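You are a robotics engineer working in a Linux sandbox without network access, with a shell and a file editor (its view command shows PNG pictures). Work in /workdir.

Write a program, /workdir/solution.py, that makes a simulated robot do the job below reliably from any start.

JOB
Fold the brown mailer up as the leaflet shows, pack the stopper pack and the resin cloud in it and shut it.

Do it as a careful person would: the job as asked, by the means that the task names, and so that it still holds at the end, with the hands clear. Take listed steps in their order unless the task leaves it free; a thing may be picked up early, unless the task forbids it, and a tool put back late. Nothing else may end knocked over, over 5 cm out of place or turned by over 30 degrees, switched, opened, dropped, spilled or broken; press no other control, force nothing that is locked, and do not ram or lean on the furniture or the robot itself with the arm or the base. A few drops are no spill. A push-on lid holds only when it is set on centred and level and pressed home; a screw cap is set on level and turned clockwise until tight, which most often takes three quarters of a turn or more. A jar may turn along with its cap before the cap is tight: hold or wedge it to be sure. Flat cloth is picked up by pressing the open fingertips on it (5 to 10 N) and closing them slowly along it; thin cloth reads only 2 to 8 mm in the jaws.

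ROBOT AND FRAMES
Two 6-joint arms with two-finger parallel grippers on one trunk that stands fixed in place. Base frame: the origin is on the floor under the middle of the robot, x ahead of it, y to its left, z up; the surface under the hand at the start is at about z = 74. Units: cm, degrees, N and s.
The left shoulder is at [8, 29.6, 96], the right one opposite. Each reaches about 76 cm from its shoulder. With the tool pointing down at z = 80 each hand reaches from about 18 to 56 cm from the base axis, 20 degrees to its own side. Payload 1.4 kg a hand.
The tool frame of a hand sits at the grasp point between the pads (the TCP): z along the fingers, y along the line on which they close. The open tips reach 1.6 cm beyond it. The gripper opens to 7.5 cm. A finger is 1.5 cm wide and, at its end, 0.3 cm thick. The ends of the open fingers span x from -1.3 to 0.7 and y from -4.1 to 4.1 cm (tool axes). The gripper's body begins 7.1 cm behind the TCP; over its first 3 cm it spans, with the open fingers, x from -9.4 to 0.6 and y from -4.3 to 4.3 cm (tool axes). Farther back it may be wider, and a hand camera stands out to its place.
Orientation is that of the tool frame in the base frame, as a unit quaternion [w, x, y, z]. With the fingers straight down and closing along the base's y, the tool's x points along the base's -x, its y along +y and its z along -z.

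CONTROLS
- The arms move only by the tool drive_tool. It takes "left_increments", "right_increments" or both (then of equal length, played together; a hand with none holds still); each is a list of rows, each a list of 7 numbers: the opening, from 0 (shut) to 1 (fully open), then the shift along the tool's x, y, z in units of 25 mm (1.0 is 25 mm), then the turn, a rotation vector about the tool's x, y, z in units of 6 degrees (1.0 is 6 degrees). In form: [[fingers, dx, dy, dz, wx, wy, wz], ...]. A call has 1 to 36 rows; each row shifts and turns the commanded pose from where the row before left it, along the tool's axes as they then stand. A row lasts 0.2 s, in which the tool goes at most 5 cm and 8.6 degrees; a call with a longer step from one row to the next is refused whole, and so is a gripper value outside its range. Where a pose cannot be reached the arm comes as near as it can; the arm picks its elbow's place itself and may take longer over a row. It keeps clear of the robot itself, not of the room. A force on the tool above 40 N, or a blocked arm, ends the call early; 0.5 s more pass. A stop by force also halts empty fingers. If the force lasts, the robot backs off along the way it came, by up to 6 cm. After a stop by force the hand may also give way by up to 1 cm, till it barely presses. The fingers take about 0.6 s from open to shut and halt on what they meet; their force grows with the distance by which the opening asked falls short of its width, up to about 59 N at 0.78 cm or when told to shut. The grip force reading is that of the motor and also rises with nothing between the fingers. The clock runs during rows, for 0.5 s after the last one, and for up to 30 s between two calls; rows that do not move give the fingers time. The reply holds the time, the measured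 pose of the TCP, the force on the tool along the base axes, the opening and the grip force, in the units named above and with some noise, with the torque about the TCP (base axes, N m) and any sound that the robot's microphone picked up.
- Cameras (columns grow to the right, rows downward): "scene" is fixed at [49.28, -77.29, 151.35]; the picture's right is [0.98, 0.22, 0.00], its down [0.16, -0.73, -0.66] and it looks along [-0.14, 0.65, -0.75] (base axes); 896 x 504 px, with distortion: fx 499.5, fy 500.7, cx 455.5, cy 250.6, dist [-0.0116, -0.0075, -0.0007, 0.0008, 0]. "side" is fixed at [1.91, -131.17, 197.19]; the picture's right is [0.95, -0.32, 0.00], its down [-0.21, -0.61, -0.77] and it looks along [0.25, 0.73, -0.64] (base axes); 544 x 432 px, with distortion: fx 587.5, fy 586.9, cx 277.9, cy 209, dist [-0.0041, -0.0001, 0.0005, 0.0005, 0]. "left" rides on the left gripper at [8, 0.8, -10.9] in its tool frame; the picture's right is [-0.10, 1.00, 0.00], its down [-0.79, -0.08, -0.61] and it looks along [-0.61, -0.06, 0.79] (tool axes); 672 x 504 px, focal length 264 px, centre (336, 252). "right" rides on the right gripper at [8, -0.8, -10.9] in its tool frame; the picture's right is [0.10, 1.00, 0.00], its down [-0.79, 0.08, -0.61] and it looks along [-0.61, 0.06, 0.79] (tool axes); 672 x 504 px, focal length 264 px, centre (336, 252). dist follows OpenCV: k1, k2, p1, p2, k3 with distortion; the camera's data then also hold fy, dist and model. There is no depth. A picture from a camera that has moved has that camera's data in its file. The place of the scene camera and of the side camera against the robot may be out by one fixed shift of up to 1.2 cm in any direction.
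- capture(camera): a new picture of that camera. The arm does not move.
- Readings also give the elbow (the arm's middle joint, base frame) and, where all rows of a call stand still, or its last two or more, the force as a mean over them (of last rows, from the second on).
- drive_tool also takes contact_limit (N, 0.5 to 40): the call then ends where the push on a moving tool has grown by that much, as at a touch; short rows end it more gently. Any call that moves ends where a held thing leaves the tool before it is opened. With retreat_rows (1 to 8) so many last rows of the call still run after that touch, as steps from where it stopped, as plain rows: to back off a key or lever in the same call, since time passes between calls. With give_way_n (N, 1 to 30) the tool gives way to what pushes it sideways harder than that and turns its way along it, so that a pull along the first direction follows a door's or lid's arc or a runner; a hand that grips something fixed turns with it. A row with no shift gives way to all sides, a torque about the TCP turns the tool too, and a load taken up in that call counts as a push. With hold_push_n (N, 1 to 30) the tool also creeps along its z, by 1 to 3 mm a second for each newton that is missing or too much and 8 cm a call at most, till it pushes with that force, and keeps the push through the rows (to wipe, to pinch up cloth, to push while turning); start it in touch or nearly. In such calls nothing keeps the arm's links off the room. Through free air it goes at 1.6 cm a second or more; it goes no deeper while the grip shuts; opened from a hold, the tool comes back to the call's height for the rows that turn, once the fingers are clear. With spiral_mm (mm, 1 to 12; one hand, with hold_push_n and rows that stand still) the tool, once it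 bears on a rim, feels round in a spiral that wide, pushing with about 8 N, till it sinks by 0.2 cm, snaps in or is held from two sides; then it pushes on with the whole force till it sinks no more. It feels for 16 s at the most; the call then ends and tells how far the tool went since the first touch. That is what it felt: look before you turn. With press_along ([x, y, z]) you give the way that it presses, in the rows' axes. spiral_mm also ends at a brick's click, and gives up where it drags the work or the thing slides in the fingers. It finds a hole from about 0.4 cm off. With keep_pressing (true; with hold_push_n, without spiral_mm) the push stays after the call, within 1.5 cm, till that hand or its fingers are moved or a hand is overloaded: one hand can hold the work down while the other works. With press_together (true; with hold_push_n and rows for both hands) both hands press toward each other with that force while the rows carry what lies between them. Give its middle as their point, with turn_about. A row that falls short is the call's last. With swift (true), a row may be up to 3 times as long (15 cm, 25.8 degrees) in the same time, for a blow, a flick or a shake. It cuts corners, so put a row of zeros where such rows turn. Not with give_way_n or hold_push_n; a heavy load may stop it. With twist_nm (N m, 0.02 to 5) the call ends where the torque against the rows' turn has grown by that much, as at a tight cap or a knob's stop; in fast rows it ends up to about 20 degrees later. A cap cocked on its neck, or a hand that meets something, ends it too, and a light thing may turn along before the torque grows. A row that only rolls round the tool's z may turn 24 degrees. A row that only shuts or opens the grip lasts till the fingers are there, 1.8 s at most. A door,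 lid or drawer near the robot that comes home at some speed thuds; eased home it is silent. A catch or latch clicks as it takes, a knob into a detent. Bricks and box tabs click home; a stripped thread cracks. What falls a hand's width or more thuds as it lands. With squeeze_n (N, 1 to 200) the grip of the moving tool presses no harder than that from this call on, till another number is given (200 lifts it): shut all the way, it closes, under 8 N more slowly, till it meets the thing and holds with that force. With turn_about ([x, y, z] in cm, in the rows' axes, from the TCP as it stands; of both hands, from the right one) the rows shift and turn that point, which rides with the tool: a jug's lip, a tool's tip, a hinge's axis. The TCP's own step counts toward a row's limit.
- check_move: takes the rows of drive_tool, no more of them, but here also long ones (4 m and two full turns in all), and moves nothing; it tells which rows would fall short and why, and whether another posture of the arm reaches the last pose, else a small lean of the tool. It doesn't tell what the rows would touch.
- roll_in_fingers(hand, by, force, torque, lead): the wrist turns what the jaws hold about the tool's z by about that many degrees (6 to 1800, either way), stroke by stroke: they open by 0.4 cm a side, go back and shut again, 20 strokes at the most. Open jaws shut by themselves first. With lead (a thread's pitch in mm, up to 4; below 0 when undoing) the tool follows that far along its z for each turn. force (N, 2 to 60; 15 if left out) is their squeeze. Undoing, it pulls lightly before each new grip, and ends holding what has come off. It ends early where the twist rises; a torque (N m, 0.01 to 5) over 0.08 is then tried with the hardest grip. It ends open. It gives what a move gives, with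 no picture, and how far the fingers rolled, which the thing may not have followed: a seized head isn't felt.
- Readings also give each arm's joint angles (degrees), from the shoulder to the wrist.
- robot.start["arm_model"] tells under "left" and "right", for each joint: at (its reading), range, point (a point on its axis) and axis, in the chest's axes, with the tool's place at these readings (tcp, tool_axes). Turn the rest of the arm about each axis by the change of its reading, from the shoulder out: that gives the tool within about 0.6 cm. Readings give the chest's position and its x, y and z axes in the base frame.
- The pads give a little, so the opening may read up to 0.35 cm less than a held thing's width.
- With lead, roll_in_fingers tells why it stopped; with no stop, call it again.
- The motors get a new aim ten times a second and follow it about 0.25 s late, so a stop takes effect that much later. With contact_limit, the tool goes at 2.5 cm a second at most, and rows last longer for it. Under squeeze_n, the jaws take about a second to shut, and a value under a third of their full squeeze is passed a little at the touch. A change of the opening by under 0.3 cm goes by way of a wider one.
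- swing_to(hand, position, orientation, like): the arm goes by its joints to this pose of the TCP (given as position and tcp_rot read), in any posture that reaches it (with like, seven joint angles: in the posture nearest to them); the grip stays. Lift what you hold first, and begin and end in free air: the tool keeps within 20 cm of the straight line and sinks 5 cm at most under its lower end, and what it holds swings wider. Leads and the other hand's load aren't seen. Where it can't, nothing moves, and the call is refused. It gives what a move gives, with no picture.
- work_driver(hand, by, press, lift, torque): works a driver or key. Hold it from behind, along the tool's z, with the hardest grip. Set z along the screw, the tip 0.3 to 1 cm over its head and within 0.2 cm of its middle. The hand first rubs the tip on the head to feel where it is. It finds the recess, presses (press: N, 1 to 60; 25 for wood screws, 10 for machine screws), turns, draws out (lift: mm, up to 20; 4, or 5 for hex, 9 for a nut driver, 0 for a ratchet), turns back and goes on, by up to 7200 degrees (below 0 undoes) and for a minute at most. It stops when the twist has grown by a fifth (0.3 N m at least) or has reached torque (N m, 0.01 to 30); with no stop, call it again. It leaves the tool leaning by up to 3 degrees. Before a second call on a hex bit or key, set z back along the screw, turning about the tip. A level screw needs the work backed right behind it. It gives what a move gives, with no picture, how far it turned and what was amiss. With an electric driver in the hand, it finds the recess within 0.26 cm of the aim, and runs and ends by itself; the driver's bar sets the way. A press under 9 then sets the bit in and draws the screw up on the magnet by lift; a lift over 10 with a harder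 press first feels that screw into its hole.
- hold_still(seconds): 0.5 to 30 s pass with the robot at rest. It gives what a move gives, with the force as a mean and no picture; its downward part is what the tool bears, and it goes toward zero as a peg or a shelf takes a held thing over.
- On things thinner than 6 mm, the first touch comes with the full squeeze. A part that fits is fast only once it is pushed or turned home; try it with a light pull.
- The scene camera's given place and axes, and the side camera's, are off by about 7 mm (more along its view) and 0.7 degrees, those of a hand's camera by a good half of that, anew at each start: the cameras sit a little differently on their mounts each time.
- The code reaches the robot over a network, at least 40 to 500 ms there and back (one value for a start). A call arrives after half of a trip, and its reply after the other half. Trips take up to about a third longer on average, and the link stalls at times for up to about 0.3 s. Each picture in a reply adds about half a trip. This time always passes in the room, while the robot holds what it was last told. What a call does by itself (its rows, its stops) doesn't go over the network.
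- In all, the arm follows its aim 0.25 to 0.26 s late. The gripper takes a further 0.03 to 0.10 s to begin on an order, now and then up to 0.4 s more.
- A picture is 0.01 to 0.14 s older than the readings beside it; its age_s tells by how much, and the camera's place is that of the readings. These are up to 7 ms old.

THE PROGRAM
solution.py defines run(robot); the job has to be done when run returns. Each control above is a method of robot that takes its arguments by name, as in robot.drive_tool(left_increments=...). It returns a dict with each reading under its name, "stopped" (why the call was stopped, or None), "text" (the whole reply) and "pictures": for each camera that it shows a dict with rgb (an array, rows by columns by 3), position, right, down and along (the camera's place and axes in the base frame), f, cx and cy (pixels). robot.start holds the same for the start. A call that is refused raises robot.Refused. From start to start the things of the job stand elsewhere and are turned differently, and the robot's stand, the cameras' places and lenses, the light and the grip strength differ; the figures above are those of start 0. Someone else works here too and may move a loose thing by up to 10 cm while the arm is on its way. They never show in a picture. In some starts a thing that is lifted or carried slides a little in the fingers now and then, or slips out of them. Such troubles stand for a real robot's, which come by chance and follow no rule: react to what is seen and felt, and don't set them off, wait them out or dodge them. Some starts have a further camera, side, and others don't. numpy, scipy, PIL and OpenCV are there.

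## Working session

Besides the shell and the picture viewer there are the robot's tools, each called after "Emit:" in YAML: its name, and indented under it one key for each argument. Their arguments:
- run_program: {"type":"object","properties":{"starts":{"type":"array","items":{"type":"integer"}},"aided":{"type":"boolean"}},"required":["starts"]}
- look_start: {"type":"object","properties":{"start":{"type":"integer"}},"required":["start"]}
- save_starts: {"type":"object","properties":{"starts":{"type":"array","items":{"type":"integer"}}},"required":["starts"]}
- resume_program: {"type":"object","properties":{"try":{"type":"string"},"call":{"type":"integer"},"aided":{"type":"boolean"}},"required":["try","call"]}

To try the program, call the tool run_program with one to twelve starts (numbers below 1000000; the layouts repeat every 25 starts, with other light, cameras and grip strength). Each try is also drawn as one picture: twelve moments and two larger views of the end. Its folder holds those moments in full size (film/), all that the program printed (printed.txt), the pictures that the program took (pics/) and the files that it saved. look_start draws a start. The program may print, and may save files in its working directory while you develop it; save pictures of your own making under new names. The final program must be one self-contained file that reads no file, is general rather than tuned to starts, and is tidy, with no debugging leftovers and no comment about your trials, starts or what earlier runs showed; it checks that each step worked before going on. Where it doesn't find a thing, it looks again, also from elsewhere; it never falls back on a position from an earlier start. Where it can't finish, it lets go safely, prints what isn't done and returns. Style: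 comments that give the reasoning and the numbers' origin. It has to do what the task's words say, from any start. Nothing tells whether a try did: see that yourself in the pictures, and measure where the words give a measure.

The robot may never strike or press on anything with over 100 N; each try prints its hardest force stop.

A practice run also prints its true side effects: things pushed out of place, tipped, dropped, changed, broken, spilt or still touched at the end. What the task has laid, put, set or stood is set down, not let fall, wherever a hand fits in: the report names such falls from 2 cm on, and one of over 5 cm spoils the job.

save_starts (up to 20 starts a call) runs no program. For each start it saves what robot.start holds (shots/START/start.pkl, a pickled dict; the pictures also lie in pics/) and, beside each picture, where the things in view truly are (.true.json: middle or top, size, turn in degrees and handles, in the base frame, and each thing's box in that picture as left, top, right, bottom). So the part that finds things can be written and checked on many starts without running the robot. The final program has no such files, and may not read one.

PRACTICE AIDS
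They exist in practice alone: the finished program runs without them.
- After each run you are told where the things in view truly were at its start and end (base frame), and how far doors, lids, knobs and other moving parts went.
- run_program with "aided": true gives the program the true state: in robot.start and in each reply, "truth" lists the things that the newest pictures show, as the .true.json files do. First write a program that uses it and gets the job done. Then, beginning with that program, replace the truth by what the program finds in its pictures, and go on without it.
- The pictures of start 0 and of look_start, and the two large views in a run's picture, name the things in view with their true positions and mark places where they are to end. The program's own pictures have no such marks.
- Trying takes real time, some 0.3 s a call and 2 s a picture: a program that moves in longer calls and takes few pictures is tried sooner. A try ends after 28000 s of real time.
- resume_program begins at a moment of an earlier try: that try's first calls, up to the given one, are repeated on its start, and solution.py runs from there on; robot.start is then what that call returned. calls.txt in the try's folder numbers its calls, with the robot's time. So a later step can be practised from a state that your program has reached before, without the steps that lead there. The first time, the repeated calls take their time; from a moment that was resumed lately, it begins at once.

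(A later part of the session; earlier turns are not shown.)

```bash
cd /workdir && cat src/a_base.py src/b_cam.py src/c_model.py
```

```text
import re

import numpy as np
import cv2
from scipy.optimize import least_squares
from scipy.spatial.transform import Rotation

HANDS = ("left", "right")
UP = np.array([0.0, 0.0, 1.0])


def vec(*a):
    return np.array(a, float)


def unit(v):
    v = np.asarray(v, float)
    return v / np.linalg.norm(v)


def rot(axis, deg):
    """Rotation matrix about an axis."""
    return cv2.Rodrigues(unit(axis) * np.radians(deg))[0]


def rotvec(R):
    """Rotation vector of a matrix, in degrees."""
    return np.degrees(Rotation.from_matrix(R).as_rotvec())


def from_rotvec(w):
    return cv2.Rodrigues(np.radians(np.asarray(w, float)))[0]


def rx(a):
    return rot((1, 0, 0), a)


def ry(a):
    return rot((0, 1, 0), a)


def rz(a):
    return rot((0, 0, 1), a)


def pose(p=(0, 0, 0), R=None):
    T = np.eye(4)
    T[:3, 3] = p
    if R is not None:
        T[:3, :3] = R
    return T


def inv(T):
    R = T[:3, :3].T
    return pose(-R @ T[:3, 3], R)


def apply(T, pts):
    return np.asarray(pts, float) @ T[:3, :3].T + T[:3, 3]


def between(A, B, s):
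    """The pose a share s of the way from A to B."""
    w = rotvec(A[:3, :3].T @ B[:3, :3])
    return pose(A[:3, 3] + s * (B[:3, 3] - A[:3, 3]), A[:3, :3] @ from_rotvec(s * w))


def wrap(a):
    return (a + 180.0) % 360.0 - 180.0


def sind(a):
    return np.sin(np.radians(a))


def cosd(a):
    return np.cos(np.radians(a))


def atan2d(y, x):
    return np.degrees(np.arctan2(y, x))


# Link lengths and joint ranges as robot.start["arm_model"] gives them.
ARM_BASE = {"left": vec(6, 30, 96), "right": vec(6, -30, 96)}
UPPER_ARM, FOREARM, FOREARM_BEND = 26.4, np.hypot(24.5, 6.0), atan2d(6.0, 24.5)
WRIST_LINK = 7.4
WRIST_IN_TOOL = vec(-4.4, 0, -16.63)
TOOL_AT_ZERO = np.array([[0, 0, 1], [0, 1, 0], [-1, 0, 0]], float)
JOINT_LOW = vec(-148, -88, -88, -88, -88, -118)
JOINT_HIGH = vec(148, 118, 85, 88, 88, 118)


def joints_for(hand, T):
    """Elbow-up joint angles for a tool pose, and the least room (degrees) to any limit."""
    w = apply(T, WRIST_IN_TOOL) - ARM_BASE[hand]
    a1 = atan2d(w[1], w[0])
    M = rz(-a1) @ T[:3, :3] @ TOOL_AT_ZERO.T
    pitch = atan2d(-M[2, 0], M[0, 0])
    a5 = np.degrees(np.arcsin(np.clip(M[1, 0], -1, 1)))
    a6 = atan2d(-M[1, 2], M[1, 1])
    r = np.hypot(w[0], w[1]) - 2.0 - WRIST_LINK * cosd(pitch)
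    z = w[2] + WRIST_LINK * sind(pitch)
    d = np.hypot(r, z)
    c = (d * d - UPPER_ARM ** 2 - FOREARM ** 2) / (2 * UPPER_ARM * FOREARM)
    bend = np.degrees(np.arccos(np.clip(c, -1, 1)))
    a2 = 90 - atan2d(z, r) - atan2d(FOREARM * sind(bend), UPPER_ARM + FOREARM * cosd(bend))
    a3 = bend - 90 + FOREARM_BEND
    q = vec(a1, a2, a3, pitch - a2 - a3, a5, a6)
    room = min((q - JOINT_LOW).min(), (JOINT_HIGH - q).min(), 6.0 * (UPPER_ARM + FOREARM - d))
    return q, room


def tool_pose(reply, hand):
    w, x, y, z = reply[hand + "_tcp_rot"]
    return pose(reply[hand + "_position"], Rotation.from_quat([x, y, z, w]).as_matrix())


def arm_chain(hand, q):
    """Tool pose for joint angles, with a point on each joint's axis and that axis."""
    R1 = rz(q[0])
    R2 = R1 @ ry(q[1])
    R3 = R2 @ ry(q[2])
    R4 = R3 @ ry(q[3])
    R5 = R4 @ rz(q[4])
    R = R5 @ rx(q[5]) @ TOOL_AT_ZERO
    shoulder = ARM_BASE[hand] + 2.0 * R1[:, 0]
    elbow = shoulder + UPPER_ARM * R2[:, 2]
    pitch = elbow + R3 @ (24.5, 0, 6.0)
    wrist = pitch + WRIST_LINK * R4[:, 0]
    points = np.array([ARM_BASE[hand], shoulder, elbow, pitch, wrist, wrist])
    axes = np.array([UP, R1[:, 1], R1[:, 1], R1[:, 1], R4[:, 2], R5[:, 0]])
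    return pose(wrist - R @ WRIST_IN_TOOL, R), points, axes


JOINT_STIFFNESS = vec(250, 280, 250, 35, 14, 11)  # N m per radian, from force readings against lag


def pushing(hand, T, force, point):
    """The pose to command so that the soft arm, held at T, exerts a force with a point of its tool."""
    _, points, axes = arm_chain(hand, joints_for(hand, T)[0])
    p = apply(T, point)
    J = np.cross(axes, p - points)
    bend = J @ force / 100 / JOINT_STIFFNESS
    R = from_rotvec(np.degrees(bend @ axes)) @ T[:3, :3]
    return pose(p + bend @ J - R @ point, R)


class Picture:
    """A picture with its camera: T is the camera's pose (x right, y down, z along)."""

    def __init__(self, data):
        self.rgb = np.ascontiguousarray(data["rgb"], np.uint8)
        self.h, self.w = self.rgb.shape[:2]
        u, _, vt = np.linalg.svd(np.array([data["right"], data["down"], data["along"]], float).T)
        self.T = pose(data["position"], u @ vt)
        self.f = vec(data["f"], data.get("fy", data["f"]))
        self.c = vec(data["cx"], data["cy"])
        self.dist = np.array(data.get("dist", np.zeros(5)), float)

    def pixels(self, P):
        """Pixels of points given in the camera's frame."""
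        z = np.maximum(P[..., 2], 0.5)
        x, y = np.clip(P[..., 0] / z, -20, 20), np.clip(P[..., 1] / z, -20, 20)
        if self.dist.any():
            k1, k2, p1, p2, k3 = self.dist
            r2 = np.minimum(x * x + y * y, 2.0)
            k = 1 + r2 * (k1 + r2 * (k2 + r2 * k3))
            x, y = (x * k + 2 * p1 * x * y + p2 * (r2 + 2 * x * x),
                    y * k + p1 * (r2 + 2 * y * y) + 2 * p2 * x * y)
        return np.stack([x, y], -1) * self.f + self.c - 0.5

    def project(self, P, T=None):
        return self.pixels(apply(inv(self.T if T is None else T), P))


BOARD = 0.3


def build_panels():
    """The blank lying flat: u to its right, v toward the lid, origin under the floor's middle.

    name -> (parent, point on the crease, way the panel sticks out, outline, free edges)."""
    def mirrored(half):
        return half + [(-u, v) for u, v in half[::-1]]

    def both_ends(half):
        return half + [(u, -v) for u, v in half[::-1]]

    notch = [(1.05 * cosd(a), -11.4 + 1.05 * sind(a)) for a in (0, 36, 72)]
    corner = [(5.2 + 2 * cosd(a), 25.0 + 2 * sind(a)) for a in (0, 30, 60, 90)]
    panels = {
        "floor": (None, (0, 0), (0, 1), mirrored([(8.84, -5.15), (8.84, 5.15)]), []),
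        "front": ("floor", (0, -5.15), (0, -1), mirrored([(8.6, -5.15), (8.6, -11.4)] + notch), range(1, 8)),
        "back": ("floor", (0, 5.15), (0, 1), mirrored([(8.6, 5.15), (8.6, 11.45)]), []),
        "lid": ("back", (0, 11.45), (0, 1), mirrored([(7.7, 11.45), (7.7, 21.43)]), []),
        "tuck": ("lid", (0, 21.43), (0, 1), mirrored([(7.2, 21.43)] + corner), range(9)),
    }
    ear = [(8.5, 5.32), (12.7, 5.32), (13.0, 5.7), (13.0, 9.8), (10.6, 11.0), (8.5, 11.12)]
    wing = [(7.7, 11.6), (8.6, 11.7), (10.0, 12.4), (11.5, 13.8), (12.9, 15.9), (12.9, 18.8), (7.7, 20.9)]
    for side, s in (("L", -1), ("R", 1)):
        for name, parent, outline, free in (
                ("front_ear", "front", [(u, -v) for u, v in ear], range(5)),
                ("back_ear", "back", ear, range(5)),
                ("wing", "lid", wing, range(6)),
                ("outer", "floor", both_ends([(8.84, 5.15), (15.14, 5.15)]), (0, 2)),
                ("top", "outer" + side, both_ends([(15.14, 4.8), (15.81, 4.8)]), (0, 2)),
                ("inner", "top" + side, both_ends([(15.81, 4.77), (21.9, 4.5)]), range(3))):
            panels[name + side] = (parent, (s * outline[0][0], 0), (s, 0), [(s * u, v) for u, v in outline], free)
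    return {name: (parent, vec(*at, BOARD / 2), vec(*out, 0), np.array(outline, float), list(free))
            for name, (parent, at, out, outline, free) in panels.items()}


PANELS = build_panels()
CREASES = list(PANELS)[1:]


def panel_poses(angles):
    """For each panel the motion from its flat place to its folded one (box frame)."""
    poses = {}
    for name, (parent, at, out, _, _) in PANELS.items():
        if parent is None:
            poses[name] = np.eye(4)
        else:
            R = rot((out[1], -out[0], 0), angles.get(name, 0.0))
            poses[name] = poses[parent] @ pose(at - R @ at, R)
    return poses


def edge_samples(name, spacing=0.45):
    """Points along a panel's outline, their outward normals, and whether they are on a cut edge."""
    outline, free = PANELS[name][3:]
    following = np.roll(outline, -1, 0)
    turn = np.sign(np.sum(outline[:, 0] * following[:, 1] - outline[:, 1] * following[:, 0]))
    pts, normals, cut = [], [], []
    for i, (a, b) in enumerate(zip(outline, following)):
        n = int(np.linalg.norm(b - a) / spacing)
        d = unit(b - a)
        for k in range(n):
            pts.append((*(a + (b - a) * (k + 0.5) / n), BOARD / 2))
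            normals.append((turn * d[1], -turn * d[0], 0))
            cut.append(i in free)
    return np.array(pts), np.array(normals), np.array(cut)


EDGES = {name: edge_samples(name) for name in PANELS}


def block(xs, ys, zs):
    return np.array([(x, y, z) for x in xs for y in ys for z in zs], float)


# A finger's cross sections from the tip back (tool z, least x, greatest x, thickness).
FINGER = [(1.6, -0.5, 0.5, 0.3), (-1.0, -2.9, 0.6, 0.85), (-3.0, -5.1, 0.7, 1.9),
          (-4.3, -9.3, 0.7, 2.9), (-6.5, -9.3, 0.7, 2.9)]


def gripper_pieces(gap):
    """Convex pieces of the gripper in the tool frame."""
    pieces = [block((-9.4, 0.7), (-4.5, 4.5), (-8.3, -5.4)), block((-7.4, -1.4), (-3, 3), (-19.5, -8.3))]
    for s in (-1, 1):
        rings = [block((x0, x1), (s * gap / 2, s * (gap / 2 + t)), (z,)) for z, x0, x1, t in FINGER]
        pieces += [np.vstack(pair) for pair in zip(rings, rings[1:])]
    return pieces


def arm_capsules(hand, T):
    """The arm's links, wrist motors and camera as (end, end, radius) in the base frame."""
    _, P, A = arm_chain(hand, joints_for(hand, T)[0])
    lift = np.cross(unit(P[3] - P[2]), A[2])
    return [(P[1], P[2], 4.0), (P[2], P[2] + 5.5 * lift, 4.5), (P[2] + 5.5 * lift, P[3], 3.8),
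            (P[3], P[4] + 6 * A[4], 3.8), (P[4] + 3 * A[4], P[4] + 7 * A[4], 3.6),
            (*apply(T, [(-4.4, 0, -9), (-4.4, 0, -17)]), 3.3),
            (*apply(T, [(-1.5, 0, -11.8), (8, 0, -11.8)]), 0.8),
            (*apply(T, [(8.4, -0.8, -11.8), (8.4, 0.8, -11.8)]), 1.8)]


def segment_gaps(A, B):
    """Least distances between two lists of capsules, as a table."""
    s = np.linspace(0, 1, 9)[:, None, None]
    a0, a1, ra = (np.array(c) for c in zip(*A))
    b0, b1, rb = (np.array(c) for c in zip(*B))
    p = (a0 + s * (a1 - a0))[:, :, None] - b0
    d = b1 - b0
    t = np.clip((p * d).sum(-1) / (d * d).sum(-1), 0, 1)
    return np.linalg.norm(p - t[..., None] * d, axis=-1).min(0) - ra[:, None] - rb


def hand_capsules(T):
    palm = [(*apply(T, [(x, -3, -6.5), (x, 3, -6.5)]), 2.0) for x in (-7.6, -4.4, -1.2)]
    return palm + [(*apply(T, [(0, 0, 1.0), (x, 0, -4.5)]), 0.7) for x in (0, -6.5)]


def self_clearance(poses):
    """How near the arms come to each other and to the plate that carries them."""
    bodies = [arm_capsules(hand, T) + hand_capsules(T) for hand, T in poses.items()]
    plate = min(np.hypot(max(p[0] - 16.0, 0), max(p[2] - 89.3, 82.0 - p[2], 0)) - r
                for body in bodies for a, b, r in body[2:] for p in (a, (a + b) / 2, b))
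    return min(plate, segment_gaps(*bodies).min()) if len(bodies) == 2 else plate
```

```bash
cd /workdir && cat src/d_fit.py src/e_state.py src/f_rig.py
```

```text
# Where a hand's camera sits on the tool, from the task's figures (mean of the given camera data).
CAMERA_MOUNT = {"left": pose((8.0, 0.78, -10.93), from_rotvec((-28.41, -31.38, 91.76))),
                "right": pose((8.0, -0.78, -10.93), from_rotvec((-30.57, -27.71, 81.14)))}
TIP_MARK = vec(0.42, 0.2, 1.56)  # the corner of a fingertip that ends its outline in the picture


def log_colours(rgb, blur=0.8):
    return np.log(cv2.GaussianBlur(rgb.astype(np.float32), (0, 0), blur) + 8.0)


def sample(image, uv):
    uv = np.asarray(uv, np.float32)
    flat = uv.reshape(-1, 1, 2) if uv.ndim == 2 else uv
    out = cv2.remap(image, flat, None, cv2.INTER_LINEAR, borderMode=cv2.BORDER_REPLICATE)
    return out[:, 0] if uv.ndim == 2 else out


def fingertip_pixel(pic, guess):
    """End of the dark finger that enters the window round the guess from below, or None."""
    zoom, half = 4, 30
    x0, y0 = np.round(guess).astype(int) - half
    grey = pic.rgb[y0:y0 + 2 * half, x0:x0 + 2 * half, 0].astype(np.float32)
    grey = cv2.resize(cv2.GaussianBlur(grey, (0, 0), 0.5), None, fx=zoom, fy=zoom, interpolation=cv2.INTER_CUBIC)
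    light, dark = np.percentile(grey, 60), np.percentile(grey, 2)
    found = None
    for _ in range(2):
        mask = cv2.morphologyEx((grey < 0.55 * light + 0.45 * dark).astype(np.uint8), cv2.MORPH_OPEN,
                                cv2.getStructuringElement(cv2.MORPH_ELLIPSE, (13, 13)))
        labels = cv2.connectedComponents(mask)[1]
        bottom = labels[-1][labels[-1] > 0]
        if not len(bottom):
            return None
        ys, xs = np.nonzero(labels == np.bincount(bottom).argmax())
        top = ys.min()
        end = ys < top + 3 * zoom
        width = np.count_nonzero(ys == top + 8 * zoom) / zoom
        if top < 6 * zoom or not 7 < width < 16:
            return None
        x = int(xs[end].mean())
        around = grey[top - 5 * zoom:top - 2 * zoom, max(x - 6 * zoom, 0):x + 6 * zoom]
        light, dark = np.median(around), np.median(grey[ys, xs][ys < top + 12 * zoom])
        if light < 1.4 * dark or around.min() < 0.75 * light:
            return None
        found = vec(x0 + (xs[end].mean() + 0.5) / zoom - 0.5, y0 + top / zoom - 0.5)
    return found


def mount_shift(pic, hand, gap):
    """How far the camera sits off its nominal place, from where it sees both open fingertips."""
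    marks = np.array([TIP_MARK * (1, s, 1) + (0, s * gap / 2, 0) for s in (-1, 1)])
    seen = [fingertip_pixel(pic, uv) for uv in pic.project(marks, CAMERA_MOUNT[hand])]
    if any(uv is None for uv in seen):
        return None

    def error(shift):
        return (pic.project(marks, pose(shift) @ CAMERA_MOUNT[hand]) - seen).ravel()

    fit = least_squares(error, np.zeros(3))
    return fit.x if np.abs(fit.fun).max() < 2.0 and np.linalg.norm(fit.x) < 1.8 else None


def inside(outline, pts):
    """Which points lie in a polygon."""
    a, b = outline[:, None], np.roll(outline, -1, 0)[:, None]
    x, y = pts[:, 0], pts[:, 1]
    spans = (a[..., 1] > y) != (b[..., 1] > y)
    cross = a[..., 0] + (y - a[..., 1]) * (b[..., 0] - a[..., 0]) / (b[..., 1] - a[..., 1] + 1e-12)
    return (spans & (x < cross)).sum(0) % 2 == 1


def hidden_by_panels(pts, owners, eye, poses):
    """Which points (box frame) lie behind another panel as seen from the eye."""
    hidden = np.zeros(len(pts), bool)
    for k, name in enumerate(PANELS):
        back = inv(poses[name])
        p, e = apply(back, pts), apply(back, eye)
        hp, he = p[:, 2] - BOARD / 2, e[2] - BOARD / 2
        test = (hp * he < 0) & (np.abs(hp) > 0.2) & (owners != k)
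        if test.any():
            hit = p[test] + (e - p[test]) * (hp[test] / (hp[test] - he))[:, None]
            hidden[test] |= inside(PANELS[name][3], hit)
    return hidden


class View:
    """A picture made ready for fitting the mailer's edges; pieces are convex things that hide it."""

    def __init__(self, pic, pieces=()):
        self.pic = pic
        logs = log_colours(pic.rgb)
        # Brightness, and brownness weighted up since shadows leave it alone.
        self.features = np.dstack([logs.mean(2), 1.5 * (2 * logs[..., 0] - logs[..., 1] - logs[..., 2])])
        self.brown = 0.7
        self.blocked = np.zeros((pic.h, pic.w), np.uint8)
        for piece, margin in pieces:
            P = apply(inv(pic.T), piece)
            if P[:, 2].max() > 1.0:
                hull = cv2.convexHull(pic.pixels(P).astype(np.int32))
                cv2.fillConvexPoly(self.blocked, hull, 1)
                width = 2 * margin * pic.f[0] / max(P[:, 2].mean(), 5.0)
                cv2.polylines(self.blocked, [hull], True, 1, int(width) + 4)

    def shows(self, uv):
        ok = (uv > 4).all(1) & (uv < (self.pic.w - 5, self.pic.h - 5)).all(1)
        at = uv[ok].astype(int)
        ok[ok] = self.blocked[at[:, 1], at[:, 0]] == 0
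        return ok

    def visible_edges(self, camera, angles, skip=()):
        """Edge points of the faces turned to the camera (its pose in the box frame)."""
        poses, eye = panel_poses(angles), camera[:3, 3]
        parts = []
        for k, name in enumerate(PANELS):
            if name in skip:
                continue
            pts, normals, cut = EDGES[name]
            to_eye = apply(inv(poses[name]), eye) - pts
            facing = to_eye[:, 2] / np.linalg.norm(to_eye, axis=1)
            use = cut & (np.abs(facing) > 0.15)
            local = (pts + np.sign(facing)[:, None] * UP * BOARD / 2)[use]
            parts.append((np.full(len(local), k), local, apply(poses[name], local),
                          apply(poses[name], local + 0.1 * normals[use]),
                          apply(poses[name], local + 0.1 * np.cross(UP, normals[use]))))
        owner, local, P, beyond, along = (np.concatenate(a) for a in zip(*parts))
        uv = self.pic.project(P, camera)
        tangent = self.pic.project(along, camera) - uv
        normal = tangent[:, ::-1] * (1, -1) / (np.linalg.norm(tangent, axis=1, keepdims=True) + 1e-9)
        normal *= np.sign(np.sum(normal * (self.pic.project(beyond, camera) - uv), 1))[:, None]
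        ok = self.shows(uv) & (apply(inv(camera), P)[:, 2] > 2.0) & ~hidden_by_panels(P, owner, eye, poses)
        return owner[ok], local[ok], uv[ok], normal[ok]

    def edge_scores(self, uv, normal, reach):
        """Along each normal: how much each place looks like the end of an even cardboard face."""
        steps = np.arange(-reach - 7, reach + 8)
        at = uv[:, None] + steps[:, None] * normal[:, None]
        f = sample(self.features, at)
        n = len(steps)

        def shifted(k):
            return f[:, 7 + k:n - 7 + k]

        step = np.linalg.norm(shifted(1) - shifted(-1) + 0.5 * (shifted(2) - shifted(-2)), axis=2)
        rough = np.linalg.norm(shifted(-6) - shifted(-3), axis=2)
        darker = np.maximum(shifted(-4)[..., 0] - shifted(-1)[..., 0], 0) * (shifted(1)[..., 0] > shifted(-1)[..., 0])
        brown = np.clip((shifted(-3)[..., 1] + shifted(-4)[..., 1]) / 2 / self.brown * 4 - 2.2, 0.02, 1)
        free = sample(self.blocked, at)[:, 7:n - 7] == 0
        return step / (step + 0.25) * np.exp(-(rough / 0.3) ** 2 - (darker / 0.1) ** 2) * brown * free


def nudged(T, x):
    """A pose shifted by x[:3] and turned about its own origin by x[3:6], along the outer axes."""
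    return pose(T[:3, 3] + x[:3], from_rotvec(x[3:6]) @ T[:3, :3])


def pose_change(A, B):
    return np.concatenate([B[:3, 3] - A[:3, 3], rotvec(B[:3, :3] @ A[:3, :3].T)])


def fit_edges(view, camera, angles, prior, reaches, start=None, skip=()):
    """Fit a change x (camera pose in the box frame, then crease angles) to the edges in a view.

    Returns x, its covariance, and for each panel how many edge points matched and were expected."""
    def place(x):
        return nudged(camera, x), {name: angles[name] + d for name, d in zip(CREASES, x[6:])}

    x = np.zeros(len(prior)) if start is None else start.copy()
    info = firm = np.linalg.inv(prior)
    matched, expected = np.zeros(len(PANELS)), np.zeros(len(PANELS))
    for reach in reaches:
        owner, local, uv, normal = view.visible_edges(*place(x), skip)
        if not len(owner):
            break
        scores = view.edge_scores(uv, normal, reach)
        # The three best peaks on each normal stay candidates, placed to a fraction of a pixel.
        before, mid, after = scores[:, :-2], scores[:, 1:-1], scores[:, 2:]
        peaks = np.where((mid >= before) & (mid > after) & (mid > 0.15), mid, 0)
        fine = np.clip((after - before) / (2 * (2 * mid - before - after) + 1e-9), -0.5, 0.5)
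        best = np.argsort(-peaks, 1)[:, :3]
        peaks = np.take_along_axis(peaks, best, 1)
        spots = np.take_along_axis(np.arange(1 - reach, reach) + fine, best, 1)

        def offsets(x):
            moved, folded = place(x)
            poses = np.array(list(panel_poses(folded).values()))
            P = np.einsum("nij,nj->ni", poses[owner, :3, :3], local) + poses[owner, :3, 3]
            return np.sum((view.pic.project(P, moved) - uv) * normal, 1)

        J = np.array([offsets(x + 0.01 * e) / 0.01 for e in np.eye(len(x))]).T
        dx = np.zeros(len(x))
        for scale in np.maximum(reach * vec(0.8, 0.6, 0.45, 0.3, 0.22, 0.15), 1.0):
            w = peaks ** 2 * np.exp(-0.5 * ((spots - (J @ dx)[:, None]) / scale) ** 2)
            total = w.sum(1)
            target = (w * spots).sum(1) / (total + 1e-12)
            # Neighbouring points share their errors, so each counts a sixth.
            weight = total / (total + 0.03) / scale ** 2 / 6
            info = J.T @ (J * weight[:, None]) + firm
            dx = np.linalg.solve(info, J.T @ (weight * target) - firm @ x)
        x = x + dx
        hit = ((np.abs(spots - (J @ dx)[:, None]) < 1.8) & (peaks > 0.2)).any(1)
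        matched, expected = np.bincount(owner, hit, len(PANELS)), np.bincount(owner, None, len(PANELS))
    return x, np.linalg.inv(info), dict(zip(PANELS, matched)), dict(zip(PANELS, expected))


TABLE_Z = 74.0
# Spread of an arm's errors: joint zeros (degrees), then the hand's and the base's seat (cm, degrees).
ARM_SPREAD = vec(*[1.3] * 6, 0.15, 0.15, 0.15, 0.5, 0.5, 0.5, 0.25, 0.25, 0.4, 0.4, 0.4, 0.3)
ARM_PLAY = vec(0.12, 0.12, 0.1, 0.3, 0.3, 0.3)  # what is left from pose to pose (backlash)
FIXED_CAMERA_SPREAD = vec(1.2, 1.2, 1.2, 0.8, 0.8, 0.8)


class Estimate:
    """One Kalman filter over the arms' and cameras' errors and the mailer's pose and creases."""

    def __init__(self):
        spreads = {"left": ARM_SPREAD, "right": ARM_SPREAD, "scene": FIXED_CAMERA_SPREAD,
                   "side": FIXED_CAMERA_SPREAD, "play": ARM_PLAY, "box": vec(2, 2, 0.01, 0.02, 0.02, 4)}
        spreads.update({name: vec(0.1) for name in CREASES})
        self.at, n = {}, 0
        for name, spread in spreads.items():
            self.at[name] = slice(n, n + len(spread))
            n += len(spread)
        self.x = np.zeros(n)
        self.P = np.diag(np.concatenate(list(spreads.values())) ** 2)
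        self.mount = dict(CAMERA_MOUNT)

    def assume(self, name, value, spread):
        """Forget what was known of one part and start it afresh."""
        s = self.at[name]
        self.x[s] = value
        self.P[s, :] = self.P[:, s] = 0
        self.P[s, s] = np.diag(np.atleast_1d(spread) ** 2.0)

    def assume_box(self, T, cm, deg):
        self.assume("box", (T[0, 3], T[1, 3], 0, 0, 0, atan2d(T[1, 0], T[0, 0])), (cm, cm, 0.01, 0.02, 0.02, deg))

    def box(self, x=None):
        b = (self.x if x is None else x)[self.at["box"]]
        return pose(b[:3] + TABLE_Z * UP, rz(b[5]) @ from_rotvec((b[3], b[4], 0)))

    def angles(self):
        return {name: self.x[self.at[name]][0] for name in CREASES}

    def spread(self, name):
        return np.sqrt(np.diag(self.P)[self.at[name]])

    @staticmethod
    def error_model(hand, T):
        """How each of an arm's errors moves the tool at a read pose."""
        _, points, axes = arm_chain(hand, joints_for(hand, T)[0])
        p, R, O = T[:3, 3], T[:3, :3], np.zeros((3, 3))
        joints = np.hstack([np.radians(np.cross(axes, p - points)), axes]).T
        lever = np.radians(np.cross(np.eye(3), p - ARM_BASE[hand])).T
        return np.hstack([joints, np.block([[R, O], [O, R]]), np.block([[np.eye(3), lever], [O, np.eye(3)]])])

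    def true_pose(self, hand, read):
        return nudged(read, self.error_model(hand, read) @ self.x[self.at[hand]])

    def read_pose(self, hand, true):
        """The reading at which the tool truly stands at a pose."""
        read = true
        for _ in range(2):
            read = nudged(true, -self.error_model(hand, read) @ self.x[self.at[hand]])
        return read

    def see(self, name, view, read, least=0.55, tries=None, skip=()):
        """Learn from a view; read is the tool's reading or the fixed camera's given pose.

        tries lists other first guesses ({crease or "box": value}); the best fit is taken.
        Returns per panel the edge points matched and expected, or None if too few match."""
        self.assume("play", 0, ARM_PLAY)
        model = self.error_model(name, read) if name in HANDS else None

        def camera(x):
            if model is None:
                return inv(self.box(x)) @ nudged(read, x[self.at[name]])
            return inv(self.box(x)) @ nudged(read, model @ x[self.at[name]] + x[self.at["play"]]) @ self.mount[name]

        n = len(self.x)
        now = camera(self.x)
        G = np.zeros((6 + len(CREASES), n))
        G[6:, n - len(CREASES):] = np.eye(len(CREASES))
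        for part in (name, "play", "box"):
            for i in range(n)[self.at[part]]:
                G[:6, i] = pose_change(now, camera(self.x + 1e-3 * np.eye(n)[i])) / 1e-3
        S = G @ self.P @ G.T + 1e-8 * np.eye(len(G))
        # Search as far along the edges' normals as the present doubt about the pose calls for.
        doubt = np.sqrt(np.diag(S))
        far = view.pic.f[0] * (doubt[:3].max() / np.linalg.norm(now[:3, 3]) + np.radians(doubt[3:6].max()))
        far = max(far, view.pic.f[0] * np.radians(doubt[6:].max()) * 8 / np.linalg.norm(now[:3, 3]))
        reaches = [r for r in (40, 25, 14) if r < 2.5 * far and (model is not None or r < 20)] + [8, 5, 4, 4]
        best = None
        for guess in tries or [{}]:
            x = self.x.copy()
            for part, value in guess.items():
                x[self.at[part]] = value
            start = np.concatenate([pose_change(now, camera(x)), (x - self.x)[-len(CREASES):]])
            fit = fit_edges(view, now, self.angles(), S, reaches, start, skip)
            matched, expected = sum(fit[2].values()), sum(fit[3].values())
            merit = matched - 0.5 * expected - 0.5 * fit[0] @ np.linalg.solve(S, fit[0])
            if best is None or merit > best[0]:
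                best = (merit, matched, expected, fit)
        _, matched, expected, (y, after, *counts) = best
        trace_fit(self, name, view, now, y, matched, expected)  # DEBUG
        if matched < max(25, least * expected):
            return None
        K = self.P @ G.T @ np.linalg.inv(S)
        step = K @ y
        # A second pass makes up for the curvature of large corrections.
        step = step + K[:, :6] @ (y[:6] - pose_change(now, camera(self.x + step)))
        self.x = self.x + step
        self.P = self.P - K @ (S - after) @ K.T
        self.P = (self.P + self.P.T) / 2
        return counts


class Failed(Exception):
    """A step could not be done."""


FULL_GAP = 7.5
TIP = vec(0, 0, 1.6)


def facing(z, x):
    """Tool orientation with the fingers along z and the camera's side toward x."""
    z = unit(z)
    x = unit(np.asarray(x, float) - z * np.dot(x, z))
    return np.array([x, np.cross(z, x), z]).T


def lean(azimuth, tilt):
    """The direction that is tilted from straight down toward an azimuth."""
    return vec(sind(tilt) * cosd(azimuth), sind(tilt) * sind(azimuth), -cosd(tilt))


def tip_at(p, R, point=TIP):
    """Tool pose that puts a point of the tool (by default the middle of the tips) at p."""
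    return pose(np.asarray(p, float) - R @ np.asarray(point, float), R)


class Rig:
    """The robot with its errors taken out: poses given to it and got from it are true ones."""

    def __init__(self, robot):
        self.robot = robot
        self.reply = robot.start
        self.est = Estimate()
        self.command = {h: tool_pose(self.reply, h) for h in HANDS}
        self.gap = {h: min(self.reply[h + "_finger_gap"], FULL_GAP) for h in HANDS}
        self.shifts = {h: [] for h in HANDS}

    def where(self, hand):
        return self.est.true_pose(hand, tool_pose(self.reply, hand))

    def aim(self, hand):
        return self.est.true_pose(hand, self.command[hand])

    def force(self, hand):
        return np.array(self.reply[hand + "_force"], float)

    def move(self, paths, step=2.5, turn=7.0, settle=0, **options):
        """Lead hands through waypoints, each a pose or (pose, gap), step cm a row at most.

        The n-th waypoints of both hands are reached together. Returns False if the robot stopped."""
        paths = {h: p if isinstance(p, list) else [p] for h, p in paths.items()}
        rows = {h: [(self.command[h], self.gap[h])] for h in paths}
        for i in range(max(map(len, paths.values()))):
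            legs, n = {}, 1
            for h, path in paths.items():
                A, a = B, b = rows[h][-1]
                if i < len(path):
                    B, b = path[i] if isinstance(path[i], tuple) else (path[i], a)
                    B = A if B is None else self.est.read_pose(h, B)
                legs[h] = (A, a, B, b)
                d = pose_change(A, B)
                n = max(n, np.linalg.norm(d[:3]) / step, np.linalg.norm(d[3:]) / turn, abs(b - a) / (2 * step))
            n = int(np.ceil(n - 1e-6))
            for h, (A, a, B, b) in legs.items():
                rows[h] += [(between(A, B, k / n), a + (b - a) * k / n) for k in range(1, n + 1)]
        rows = {h: r[1:] + r[-1:] * settle for h, r in rows.items()}
        trace_plan(self, rows)  # DEBUG
        for first in range(0, len(next(iter(rows.values()))), 36):
            calls = {}
            for h in rows:
                calls[h + "_increments"] = []
                for T, gap in rows[h][first:first + 36]:
                    D = inv(self.command[h]) @ T
                    self.command[h], self.gap[h] = T, gap
                    row = (np.clip(gap / FULL_GAP, 0, 1), *D[:3, 3] / 2.5, *rotvec(D[:3, :3]) / 6)
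                    calls[h + "_increments"].append([float(v) for v in row])
            self.reply = self.robot.drive_tool(**calls, **options)
            trace_move(self, rows)  # DEBUG
            if self.reply["stopped"] or "out of reach" in self.reply["text"]:
                # The robot then takes up its command from where the hand has got to.
                last = re.search(r"row (\d+)", self.reply["text"])
                for h in rows:
                    if last:
                        self.command[h], self.gap[h] = rows[h][first + int(last[1]) - 1]
                    if h + " hand" in self.reply["text"]:
                        self.command[h] = tool_pose(self.reply, h)
                return False
        return True

    def swing(self, hand, T):
        """Go to a pose in free air by the joints, which also makes the command known again."""
        read = self.est.read_pose(hand, T)
        x, y, z, w = Rotation.from_matrix(read[:3, :3]).as_quat().tolist()
        self.reply = self.robot.swing_to(hand=hand, position=read[:3, 3].tolist(), orientation=[w, x, y, z])
        self.command[hand] = read
        trace_move(self, [hand])  # DEBUG

    def picture(self, camera):
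        """A new picture with the camera's best known pose, and the pose that the robot gave."""
        pic = Picture(self.robot.capture(camera=camera)["pictures"][camera])
        if camera not in HANDS:
            read, pic.T = pic.T, nudged(pic.T, self.est.x[self.est.at[camera]])
            return pic, read
        gap = self.reply[camera + "_finger_gap"]
        if gap > 7 and len(self.shifts[camera]) < 7:
            shift = mount_shift(pic, camera, gap)
            if shift is not None:
                self.shifts[camera].append(shift)
                self.est.mount[camera] = pose(np.median(self.shifts[camera], 0)) @ CAMERA_MOUNT[camera]
        pic.T = self.where(camera) @ self.est.mount[camera]
        return pic, tool_pose(self.reply, camera)

    def view(self, camera, pic):
        """The picture with the places blanked out where the arms are."""
        pieces = []
        ball = np.vstack([np.eye(3), -np.eye(3), block((-1, 1), (-1, 1), (-1, 1)) / 3 ** 0.5]) * 1.1
        for h in HANDS:
            T = self.where(h)
            margin = 0.1 if h == camera else 0.4
            pieces += [(apply(T, P), margin) for P in gripper_pieces(self.reply[h + "_finger_gap"])]
            if h != camera:
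                pieces += [(np.vstack([a + r * ball, b + r * ball]), 0.3) for a, b, r in arm_capsules(h, T)]
        return View(pic, pieces)

    def look(self, camera, **options):
        pic, read = self.picture(camera)
        return self.est.see(camera, self.view(camera, pic), read, **options)
```

```bash
cd /workdir && cat exp/dbg.py exp/e1.py exp/e2.py; cat mk dry last mont; cat dev.py
```

```text
# ---- development only
import builtins, pickle, time, copy, os
np.set_printoptions(precision=2,suppress=True,linewidth=200)
class G: dry=False; strict=True; n=0; T={}; seen=set(); log=None; verbose=True; rig=None; pt={}
def log(*a):
    if G.log is None: G.log=open('log.txt','w')
    builtins.print(*a,file=G.log,flush=True)
NAMES={'front wall':'front','back wall':'back','lid':'lid','tuck flap':'tuck'}
for _s,_S in (('left','L'),('right','R')):
    for _a,_b in (('front ear','front_ear'),('back ear','back_ear'),('lid wing','wing'),('outer wall','outer'),('wall top','top'),('inner wall','inner')): NAMES[_s+' '+_a]=_b+_S
def _upd(r):
    G.seen=set()
    for t in r.get('truth',[]):
        n=t['name'].replace('brown mailer ',''); n=NAMES.get(n,n); G.T[n]=t; G.seen.add(n)
class Spy:
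    def __init__(s,robot): s._r=robot; s.start=robot.start; s.Refused=robot.Refused; _upd(robot.start)
    def __getattr__(s,name):
        def f(**k):
            r=getattr(s._r,name)(**k); G.n+=1; _upd(r)
            if name=='capture': cv2.imwrite(f"p{G.n:03d}_{k['camera']}.jpg",r['pictures'][k['camera']]['rgb'][:,:,::-1])
            return r
        return f
def true_box():
    m=G.T['brown mailer']; return pose([*m['centre'][:2],74],rz(m['yaw']))
def tell(label=''):
    if 'brown mailer' not in G.T: return log('   ',label)
    m=G.T['brown mailer']
    log('    TRUE',label,m['centre'],m['yaw'],m.get('tilt'),' '.join(f"{n}{'=' if n in G.seen else '?'}{t['now']:.0f}" for n,t in sorted(G.T.items()) if 'now' in t and abs(t['now'])>0.9))
def trace_fit(est,name,view,now,y,m,e):
    cam=nudged(now,y); ang={n:a+d for (n,a),d in zip(est.angles().items(),y[6:])}
    im=np.ascontiguousarray(view.pic.rgb[:,:,::-1])
    for uv in view.visible_edges(cam,ang)[2]: cv2.circle(im,tuple((uv*16).astype(int).tolist()),10,(0,255,0),-1,cv2.LINE_AA,4)
    cv2.imwrite(f'f{G.n:03d}_{name}.jpg',im)
    if G.verbose or m<.7*e: log(G.n,'fit',name,int(m),int(e),y[:6],' '.join(f'{n}={a:.0f}' for n,a in sorted(ang.items()) if abs(a)>.9))
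def trace_plan(rig,rows):
    for h,r in rows.items():
        q,m=min((joints_for(h,T) for T,_ in r),key=lambda a:a[1])
        if m<0: log('!! unreachable',G.n+1,h,round(m,1),q.round())
    n=len(r); c=min(self_clearance({h:rows[h][i][0] if h in rows else rig.command[h] for h in HANDS}) for i in sorted({*range(0,n,3),n-1}))
    if c<1.5: log('!! close',G.n+1,round(c,1))
def trace_move(rig,rows):
    B=rig.est.box()
    with open('moves.pkl','ab') as f: pickle.dump((G.n,dict(rig.command),{k:v for k,v in rig.reply.items() if k not in('pictures','truth')}),f)
    if G.verbose:
        for h in rows:
            pt=G.pt.get(h,TIP); a=apply(inv(B)@rig.where(h),pt)
            log(G.n,h[0],a,'e',a-apply(inv(B)@rig.aim(h),pt),'F',np.round(rig.force(h)@B[:3,:3]).astype(int),'g',rig.reply[h+'_finger_gap'])
        if G.dry: tell(' '.join(f'{k}={v:.0f}' for k,v in G.touch.items()))
    for l in rig.reply['text'].split('\n'):
        if not l.startswith(('clock','left_','right_','chest','left joints','right joints','stops so','hardest press')): log(G.n,'  >>',l[:250])
    if G.strict and (rig.reply['stopped'] or 'out of reach' in rig.reply['text']): raise SystemExit
def checkpoint(obj,name):
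    """save state so that resume_program can go on from this call"""
    rig=getattr(obj,'rig',obj); r=rig.robot; rig.robot=None
    d=dict(rig.__dict__); d['est']=dict(rig.est.__dict__); d.pop('reply'); rig.robot=r
    o={k:v for k,v in obj.__dict__.items() if k not in('rig','est')} if obj is not rig else {}
    pickle.dump((d,o,G.n,G.T),open(f'ck_{name}.pkl','wb')); log('CHECKPOINT',name,'call',G.n,'clock',rig.reply['clock'])
def restore(obj,blob):
    rig=getattr(obj,'rig',obj); d,o,G.n,T=pickle.loads(blob); d.pop('robot'); rig.est.__dict__.update(d.pop('est')); rig.__dict__.update(d); obj.__dict__.update(o); G.T={**T,**G.T}
DOWN=np.diag([-1.,1,-1])
PARK={'left':pose([24,27,97],ry(-10)@DOWN),'right':pose([24,-30,97],ry(-10)@DOWN)}
def quick_calib(rig,n=5):
    """aided: calibrate on the flat blank"""
    v=G.verbose; G.verbose=False
    rig.est.assume_box(true_box(),1,2); rig.move(PARK,4,8); rig.look('scene'); rig.look('side')
    B=rig.est.box()
    for h in HANDS:
        s=-1 if h=='left' else 1
        for p,t,y,r in (((6,0,14),25,0,0),((10,-6,8),10,15,70),((4,6,8),35,-20,-60),((14,0,8),15,-10,-30),((0,0,7),40,10,30))[:n]:
            p=apply(B,(s*p[0],p[1],p[2])); d=p-ARM_BASE[h]
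            rig.move({h:tip_at(p,rz(atan2d(d[1],d[0]))@ry(-t)@rx(s*y)@rz(s*r)@DOWN)},4,8); rig.look(h)
        rig.move({h:PARK[h]},4,8)
    G.verbose=v; log('box',rig.est.x[rig.est.at['box']],[len(s) for s in rig.shifts.values()]); tell()
def run(robot):
    rig=Rig(Spy(robot)); restore(rig,BLOB); B=rig.est.box()
    C=(.5,0,1.6); G.pt={'left':TIP,'right':C}
    Rr=facing(lean(185,43),-lean(185,90))
    Rl=facing(lean(30,33),(-1,0,0)); psi=18
    def L(a,d=1.7,F=0,off=0):
        n=vec(0,sind(a),cosd(a)); r=vec(0,-cosd(a),sind(a)); b=max(a,90-psi)
        p=vec(-4,-5.15,.15)+6.25*r-.15*n-d*vec(0,-cosd(b),sind(b))-(.5+off)*vec(0,sind(b),cosd(b))
        return pushing('left',B@tip_at(p,Rl),B[:3,:3]@n*F,TIP)
    rig.swing('left',pose(5*UP)@L(60)); rig.est.assume_box(B,.5,1); rig.est.assume('front',20,8); rig.look('left'); B=rig.est.box()
    H=B@tip_at((5,1,0.1),Rr,C)
    rig.move({'left':(None,0)},squeeze_n=200)
    rig.move({'right':(pose(UP)@H,0),'left':[(L(20,0,off=1),0)]})
    rig.move({'right':[H,pushing('right',H,(0,0,-25),C)],'left':[L(22,off=.8),L(22)]},.4); a0=20
    for a,wait in ((90,0),(90,100),(125,0),(125,0),(125,150),(150,0),(150,100)):
        rig.move({'left':[L(b,F=3) for b in np.linspace(a0,a,7)]},.6); rig.picture('side'); tell('at')
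        if wait: G.verbose=False; rig.move({'left':[None]},settle=wait); G.verbose=True; tell('waited')
        a0=a*.3
        rig.move({'left':[L(b) for b in np.linspace(a-20,a0,5)]},1); rig.picture('side'); tell('back')
    rig.move({'left':L(a0)},settle=70); rig.picture('side'); tell()
    checkpoint(rig,'f')
def run(robot):
    rig=Rig(Spy(robot)); rig.look('scene'); B=rig.est.box()
    C=(.5,0,1.6); G.pt={'left':TIP,'right':C}
    Rr=facing(lean(185,43),-lean(185,90))
    Rl=facing(lean(30,33),(-1,0,0)); psi=18
    def L(a,d=1.7,F=0,off=0):
        n=vec(0,sind(a),cosd(a)); r=vec(0,-cosd(a),sind(a)); b=max(a,90-psi)
        p=vec(-4,-5.15,.15)+6.25*r-.15*n-d*vec(0,-cosd(b),sind(b))-(.5+off)*vec(0,sind(b),cosd(b))
        return pushing('left',B@tip_at(p,Rl),B[:3,:3]@n*F,TIP)
    rig.swing('left',pose(5*UP)@L(60)); rig.est.assume_box(B,.5,1); rig.est.assume('front',20,8); rig.look('left'); B=rig.est.box()
    H=B@tip_at((5,1,0.1),Rr,C)
    rig.move({'left':(None,0)},squeeze_n=200)
    rig.move({'right':(pose(UP)@H,0),'left':[(L(20,0,off=1),0)]})
    rig.move({'right':[H,pushing('right',H,(0,0,-25),C)],'left':[L(22,off=.8),L(22)]},.4); a0=20
    for a,wait in ((90,0),(125,0),(150,0)):
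        rig.move({'left':[L(b,F=3) for b in np.linspace(a0,a,7)]},.6); rig.picture('side'); tell('at')
        if wait: G.verbose=False; rig.move({'left':[None]},settle=wait); G.verbose=True; tell('waited')
        a0=a*.3
        rig.move({'left':[L(b) for b in np.linspace(a-20,a0,5)]},1); rig.picture('side'); tell('back')
    rig.move({'left':L(a0)},settle=70); rig.picture('side'); tell()
    checkpoint(rig,'f')
#!/bin/bash
# mk exp.py [checkpoint.pkl]
cd /workdir; cat src/*.py exp/dbg.py > solution.py
if [ -n "$2" ]; then python3 -c "print('BLOB='+repr(open('$2','rb').read()))" >> solution.py; else echo BLOB=None >> solution.py; fi
cat $1 >> solution.py; python3 -m py_compile solution.py
#!/usr/bin/env python3
# kinematic dry run of solution.py: prints reach / clearance warnings only
import os,sys,pickle,numpy as np
os.chdir('/workdir/v'); ns={}; exec(compile(open('/workdir/solution.py').read(),'solution.py','exec'),ns); globals().update(ns)
class Fake:
    Refused=RuntimeError
    def __init__(s):
        d=pickle.loads(BLOB)[0]; s.T=dict(d['command']); s.g=dict(d['gap']); s.t=0; s.start=s.reply()
    def reply(s):
        r={'stopped':None,'text':'clock','clock':s.t}
        for h in HANDS:
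            x,y,z,w=Rotation.from_matrix(s.T[h][:3,:3]).as_quat()
            r.update({h+'_position':s.T[h][:3,3].copy(),h+'_tcp_rot':[w,x,y,z],h+'_force':[0,0,0],h+'_wrist_torque':[0,0,0],h+'_finger_gap':s.g[h],h+'_grip_force':0})
        return r
    def drive_tool(s,**k):
        for h in HANDS:
            for row in k.get(h+'_increments',[]):
                row=np.array(row); s.g[h]=row[0]*7.5; s.T[h]=s.T[h]@pose(row[1:4]*2.5,from_rotvec(row[4:]*6))
        s.t+=.5+.2*max(len(k.get(h+'_increments',[])) for h in HANDS)
        return s.reply()
    def swing_to(s,hand,position,orientation):
        s.T[hand]=tool_pose({hand+'_position':position,hand+'_tcp_rot':orientation},hand); return s.reply()
Rig.look=lambda *a,**k:True; Rig.picture=lambda *a,**k:None
ns['log']=lambda *a: print(*a) if (str(a[0]).startswith('!!') or len(sys.argv)>1) else None
G.dry=True
f=Fake(); run(f); print('dry ok',round(f.t),'s',G.n,'calls')
#!/bin/bash
ls -d /workdir/runs/* | tail -${1:-1} | head -1
#!/usr/bin/env python3
# mont out cols width files...
import sys,cv2,numpy as np,os
out,cols,w=sys.argv[1],int(sys.argv[2]),int(sys.argv[3])
ims=[]
for f in sys.argv[4:]:
    i=cv2.imread(f)
    if os.environ.get('CROP') and i.shape[1]>700:
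        x0,y0,x1,y1=map(int,os.environ['CROP'].split(','));i=i[y0:y1,x0:x1]
    g=float(os.environ.get('G',0.8)); i=(255*(i/255.)**g).astype(np.uint8)
    i=cv2.resize(i,(w,int(i.shape[0]*w/i.shape[1])),interpolation=cv2.INTER_AREA if w<i.shape[1] else cv2.INTER_CUBIC); cv2.putText(i,os.path.basename(f)[:-4],(5,18),0,.55,(0,255,255),1); ims.append(i)
rows=[]
for k in range(0,len(ims),cols):
    r=ims[k:k+cols];h=max(i.shape[0] for i in r)
    r=[np.pad(i,((0,h-i.shape[0]),(0,0),(0,0))) for i in r]+[np.zeros((h,w,3),np.uint8)]*(cols-len(r)); rows.append(np.hstack(r))
cv2.imwrite(out,np.vstack(rows))
import glob,pickle,sys,json,time
for f in sorted(glob.glob('/workdir/src/*.py')): exec(compile(open(f).read(),f,'exec'))
np.set_printoptions(precision=2,suppress=True,linewidth=200)
def load(f): return pickle.load(open(f,'rb'))
def draw(view,cam,angles,label='',scale=1):
    im=(255*(view.pic.rgb[:,:,::-1]/255)**.8).astype(np.uint8)
    im=cv2.resize(im,None,fx=scale,fy=scale,interpolation=cv2.INTER_CUBIC)
    for uv in view.visible_edges(cam,angles)[2]: cv2.circle(im,tuple((((uv+.5)*scale-.5)*16).astype(int).tolist()),14,(0,255,0),-1,cv2.LINE_AA,4)
    cv2.putText(im,label,(5,18),0,.55,(0,255,255)); return im
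def grid(ims,cols,w=None,f='v/a.jpg'):
    if w: ims=[cv2.resize(i,(w,i.shape[0]*w//i.shape[1]),interpolation=cv2.INTER_AREA) for i in ims]
    h=max(i.shape[0] for i in ims); ims=[np.pad(i,((0,h-i.shape[0]),(0,0),(0,0))) for i in ims]
    ims+= [ims[0]*0]*(-len(ims)%cols)
    cv2.imwrite(f,np.vstack([np.hstack(ims[i:i+cols]) for i in range(0,len(ims),cols)]))
def moves(run):
    out=[]
    with open(run+'/moves.pkl','rb') as f:
        while True:
            try: out.append(pickle.load(f))
            except EOFError: return out
def lowest(h,T,gap=1):
    return min(min(min(a[2],b[2])-r for a,b,r in arm_capsules(h,T)),min(apply(T,P[P[:,2]<0])[:,2].min() for P in gripper_pieces(gap)))-74
def chk(h,T,gap=1):
    q,m=joints_for(h,T); return f"{m:4.0f}/{self_clearance({h:T}):3.0f}/{lowest(h,T,gap):4.1f}"
```

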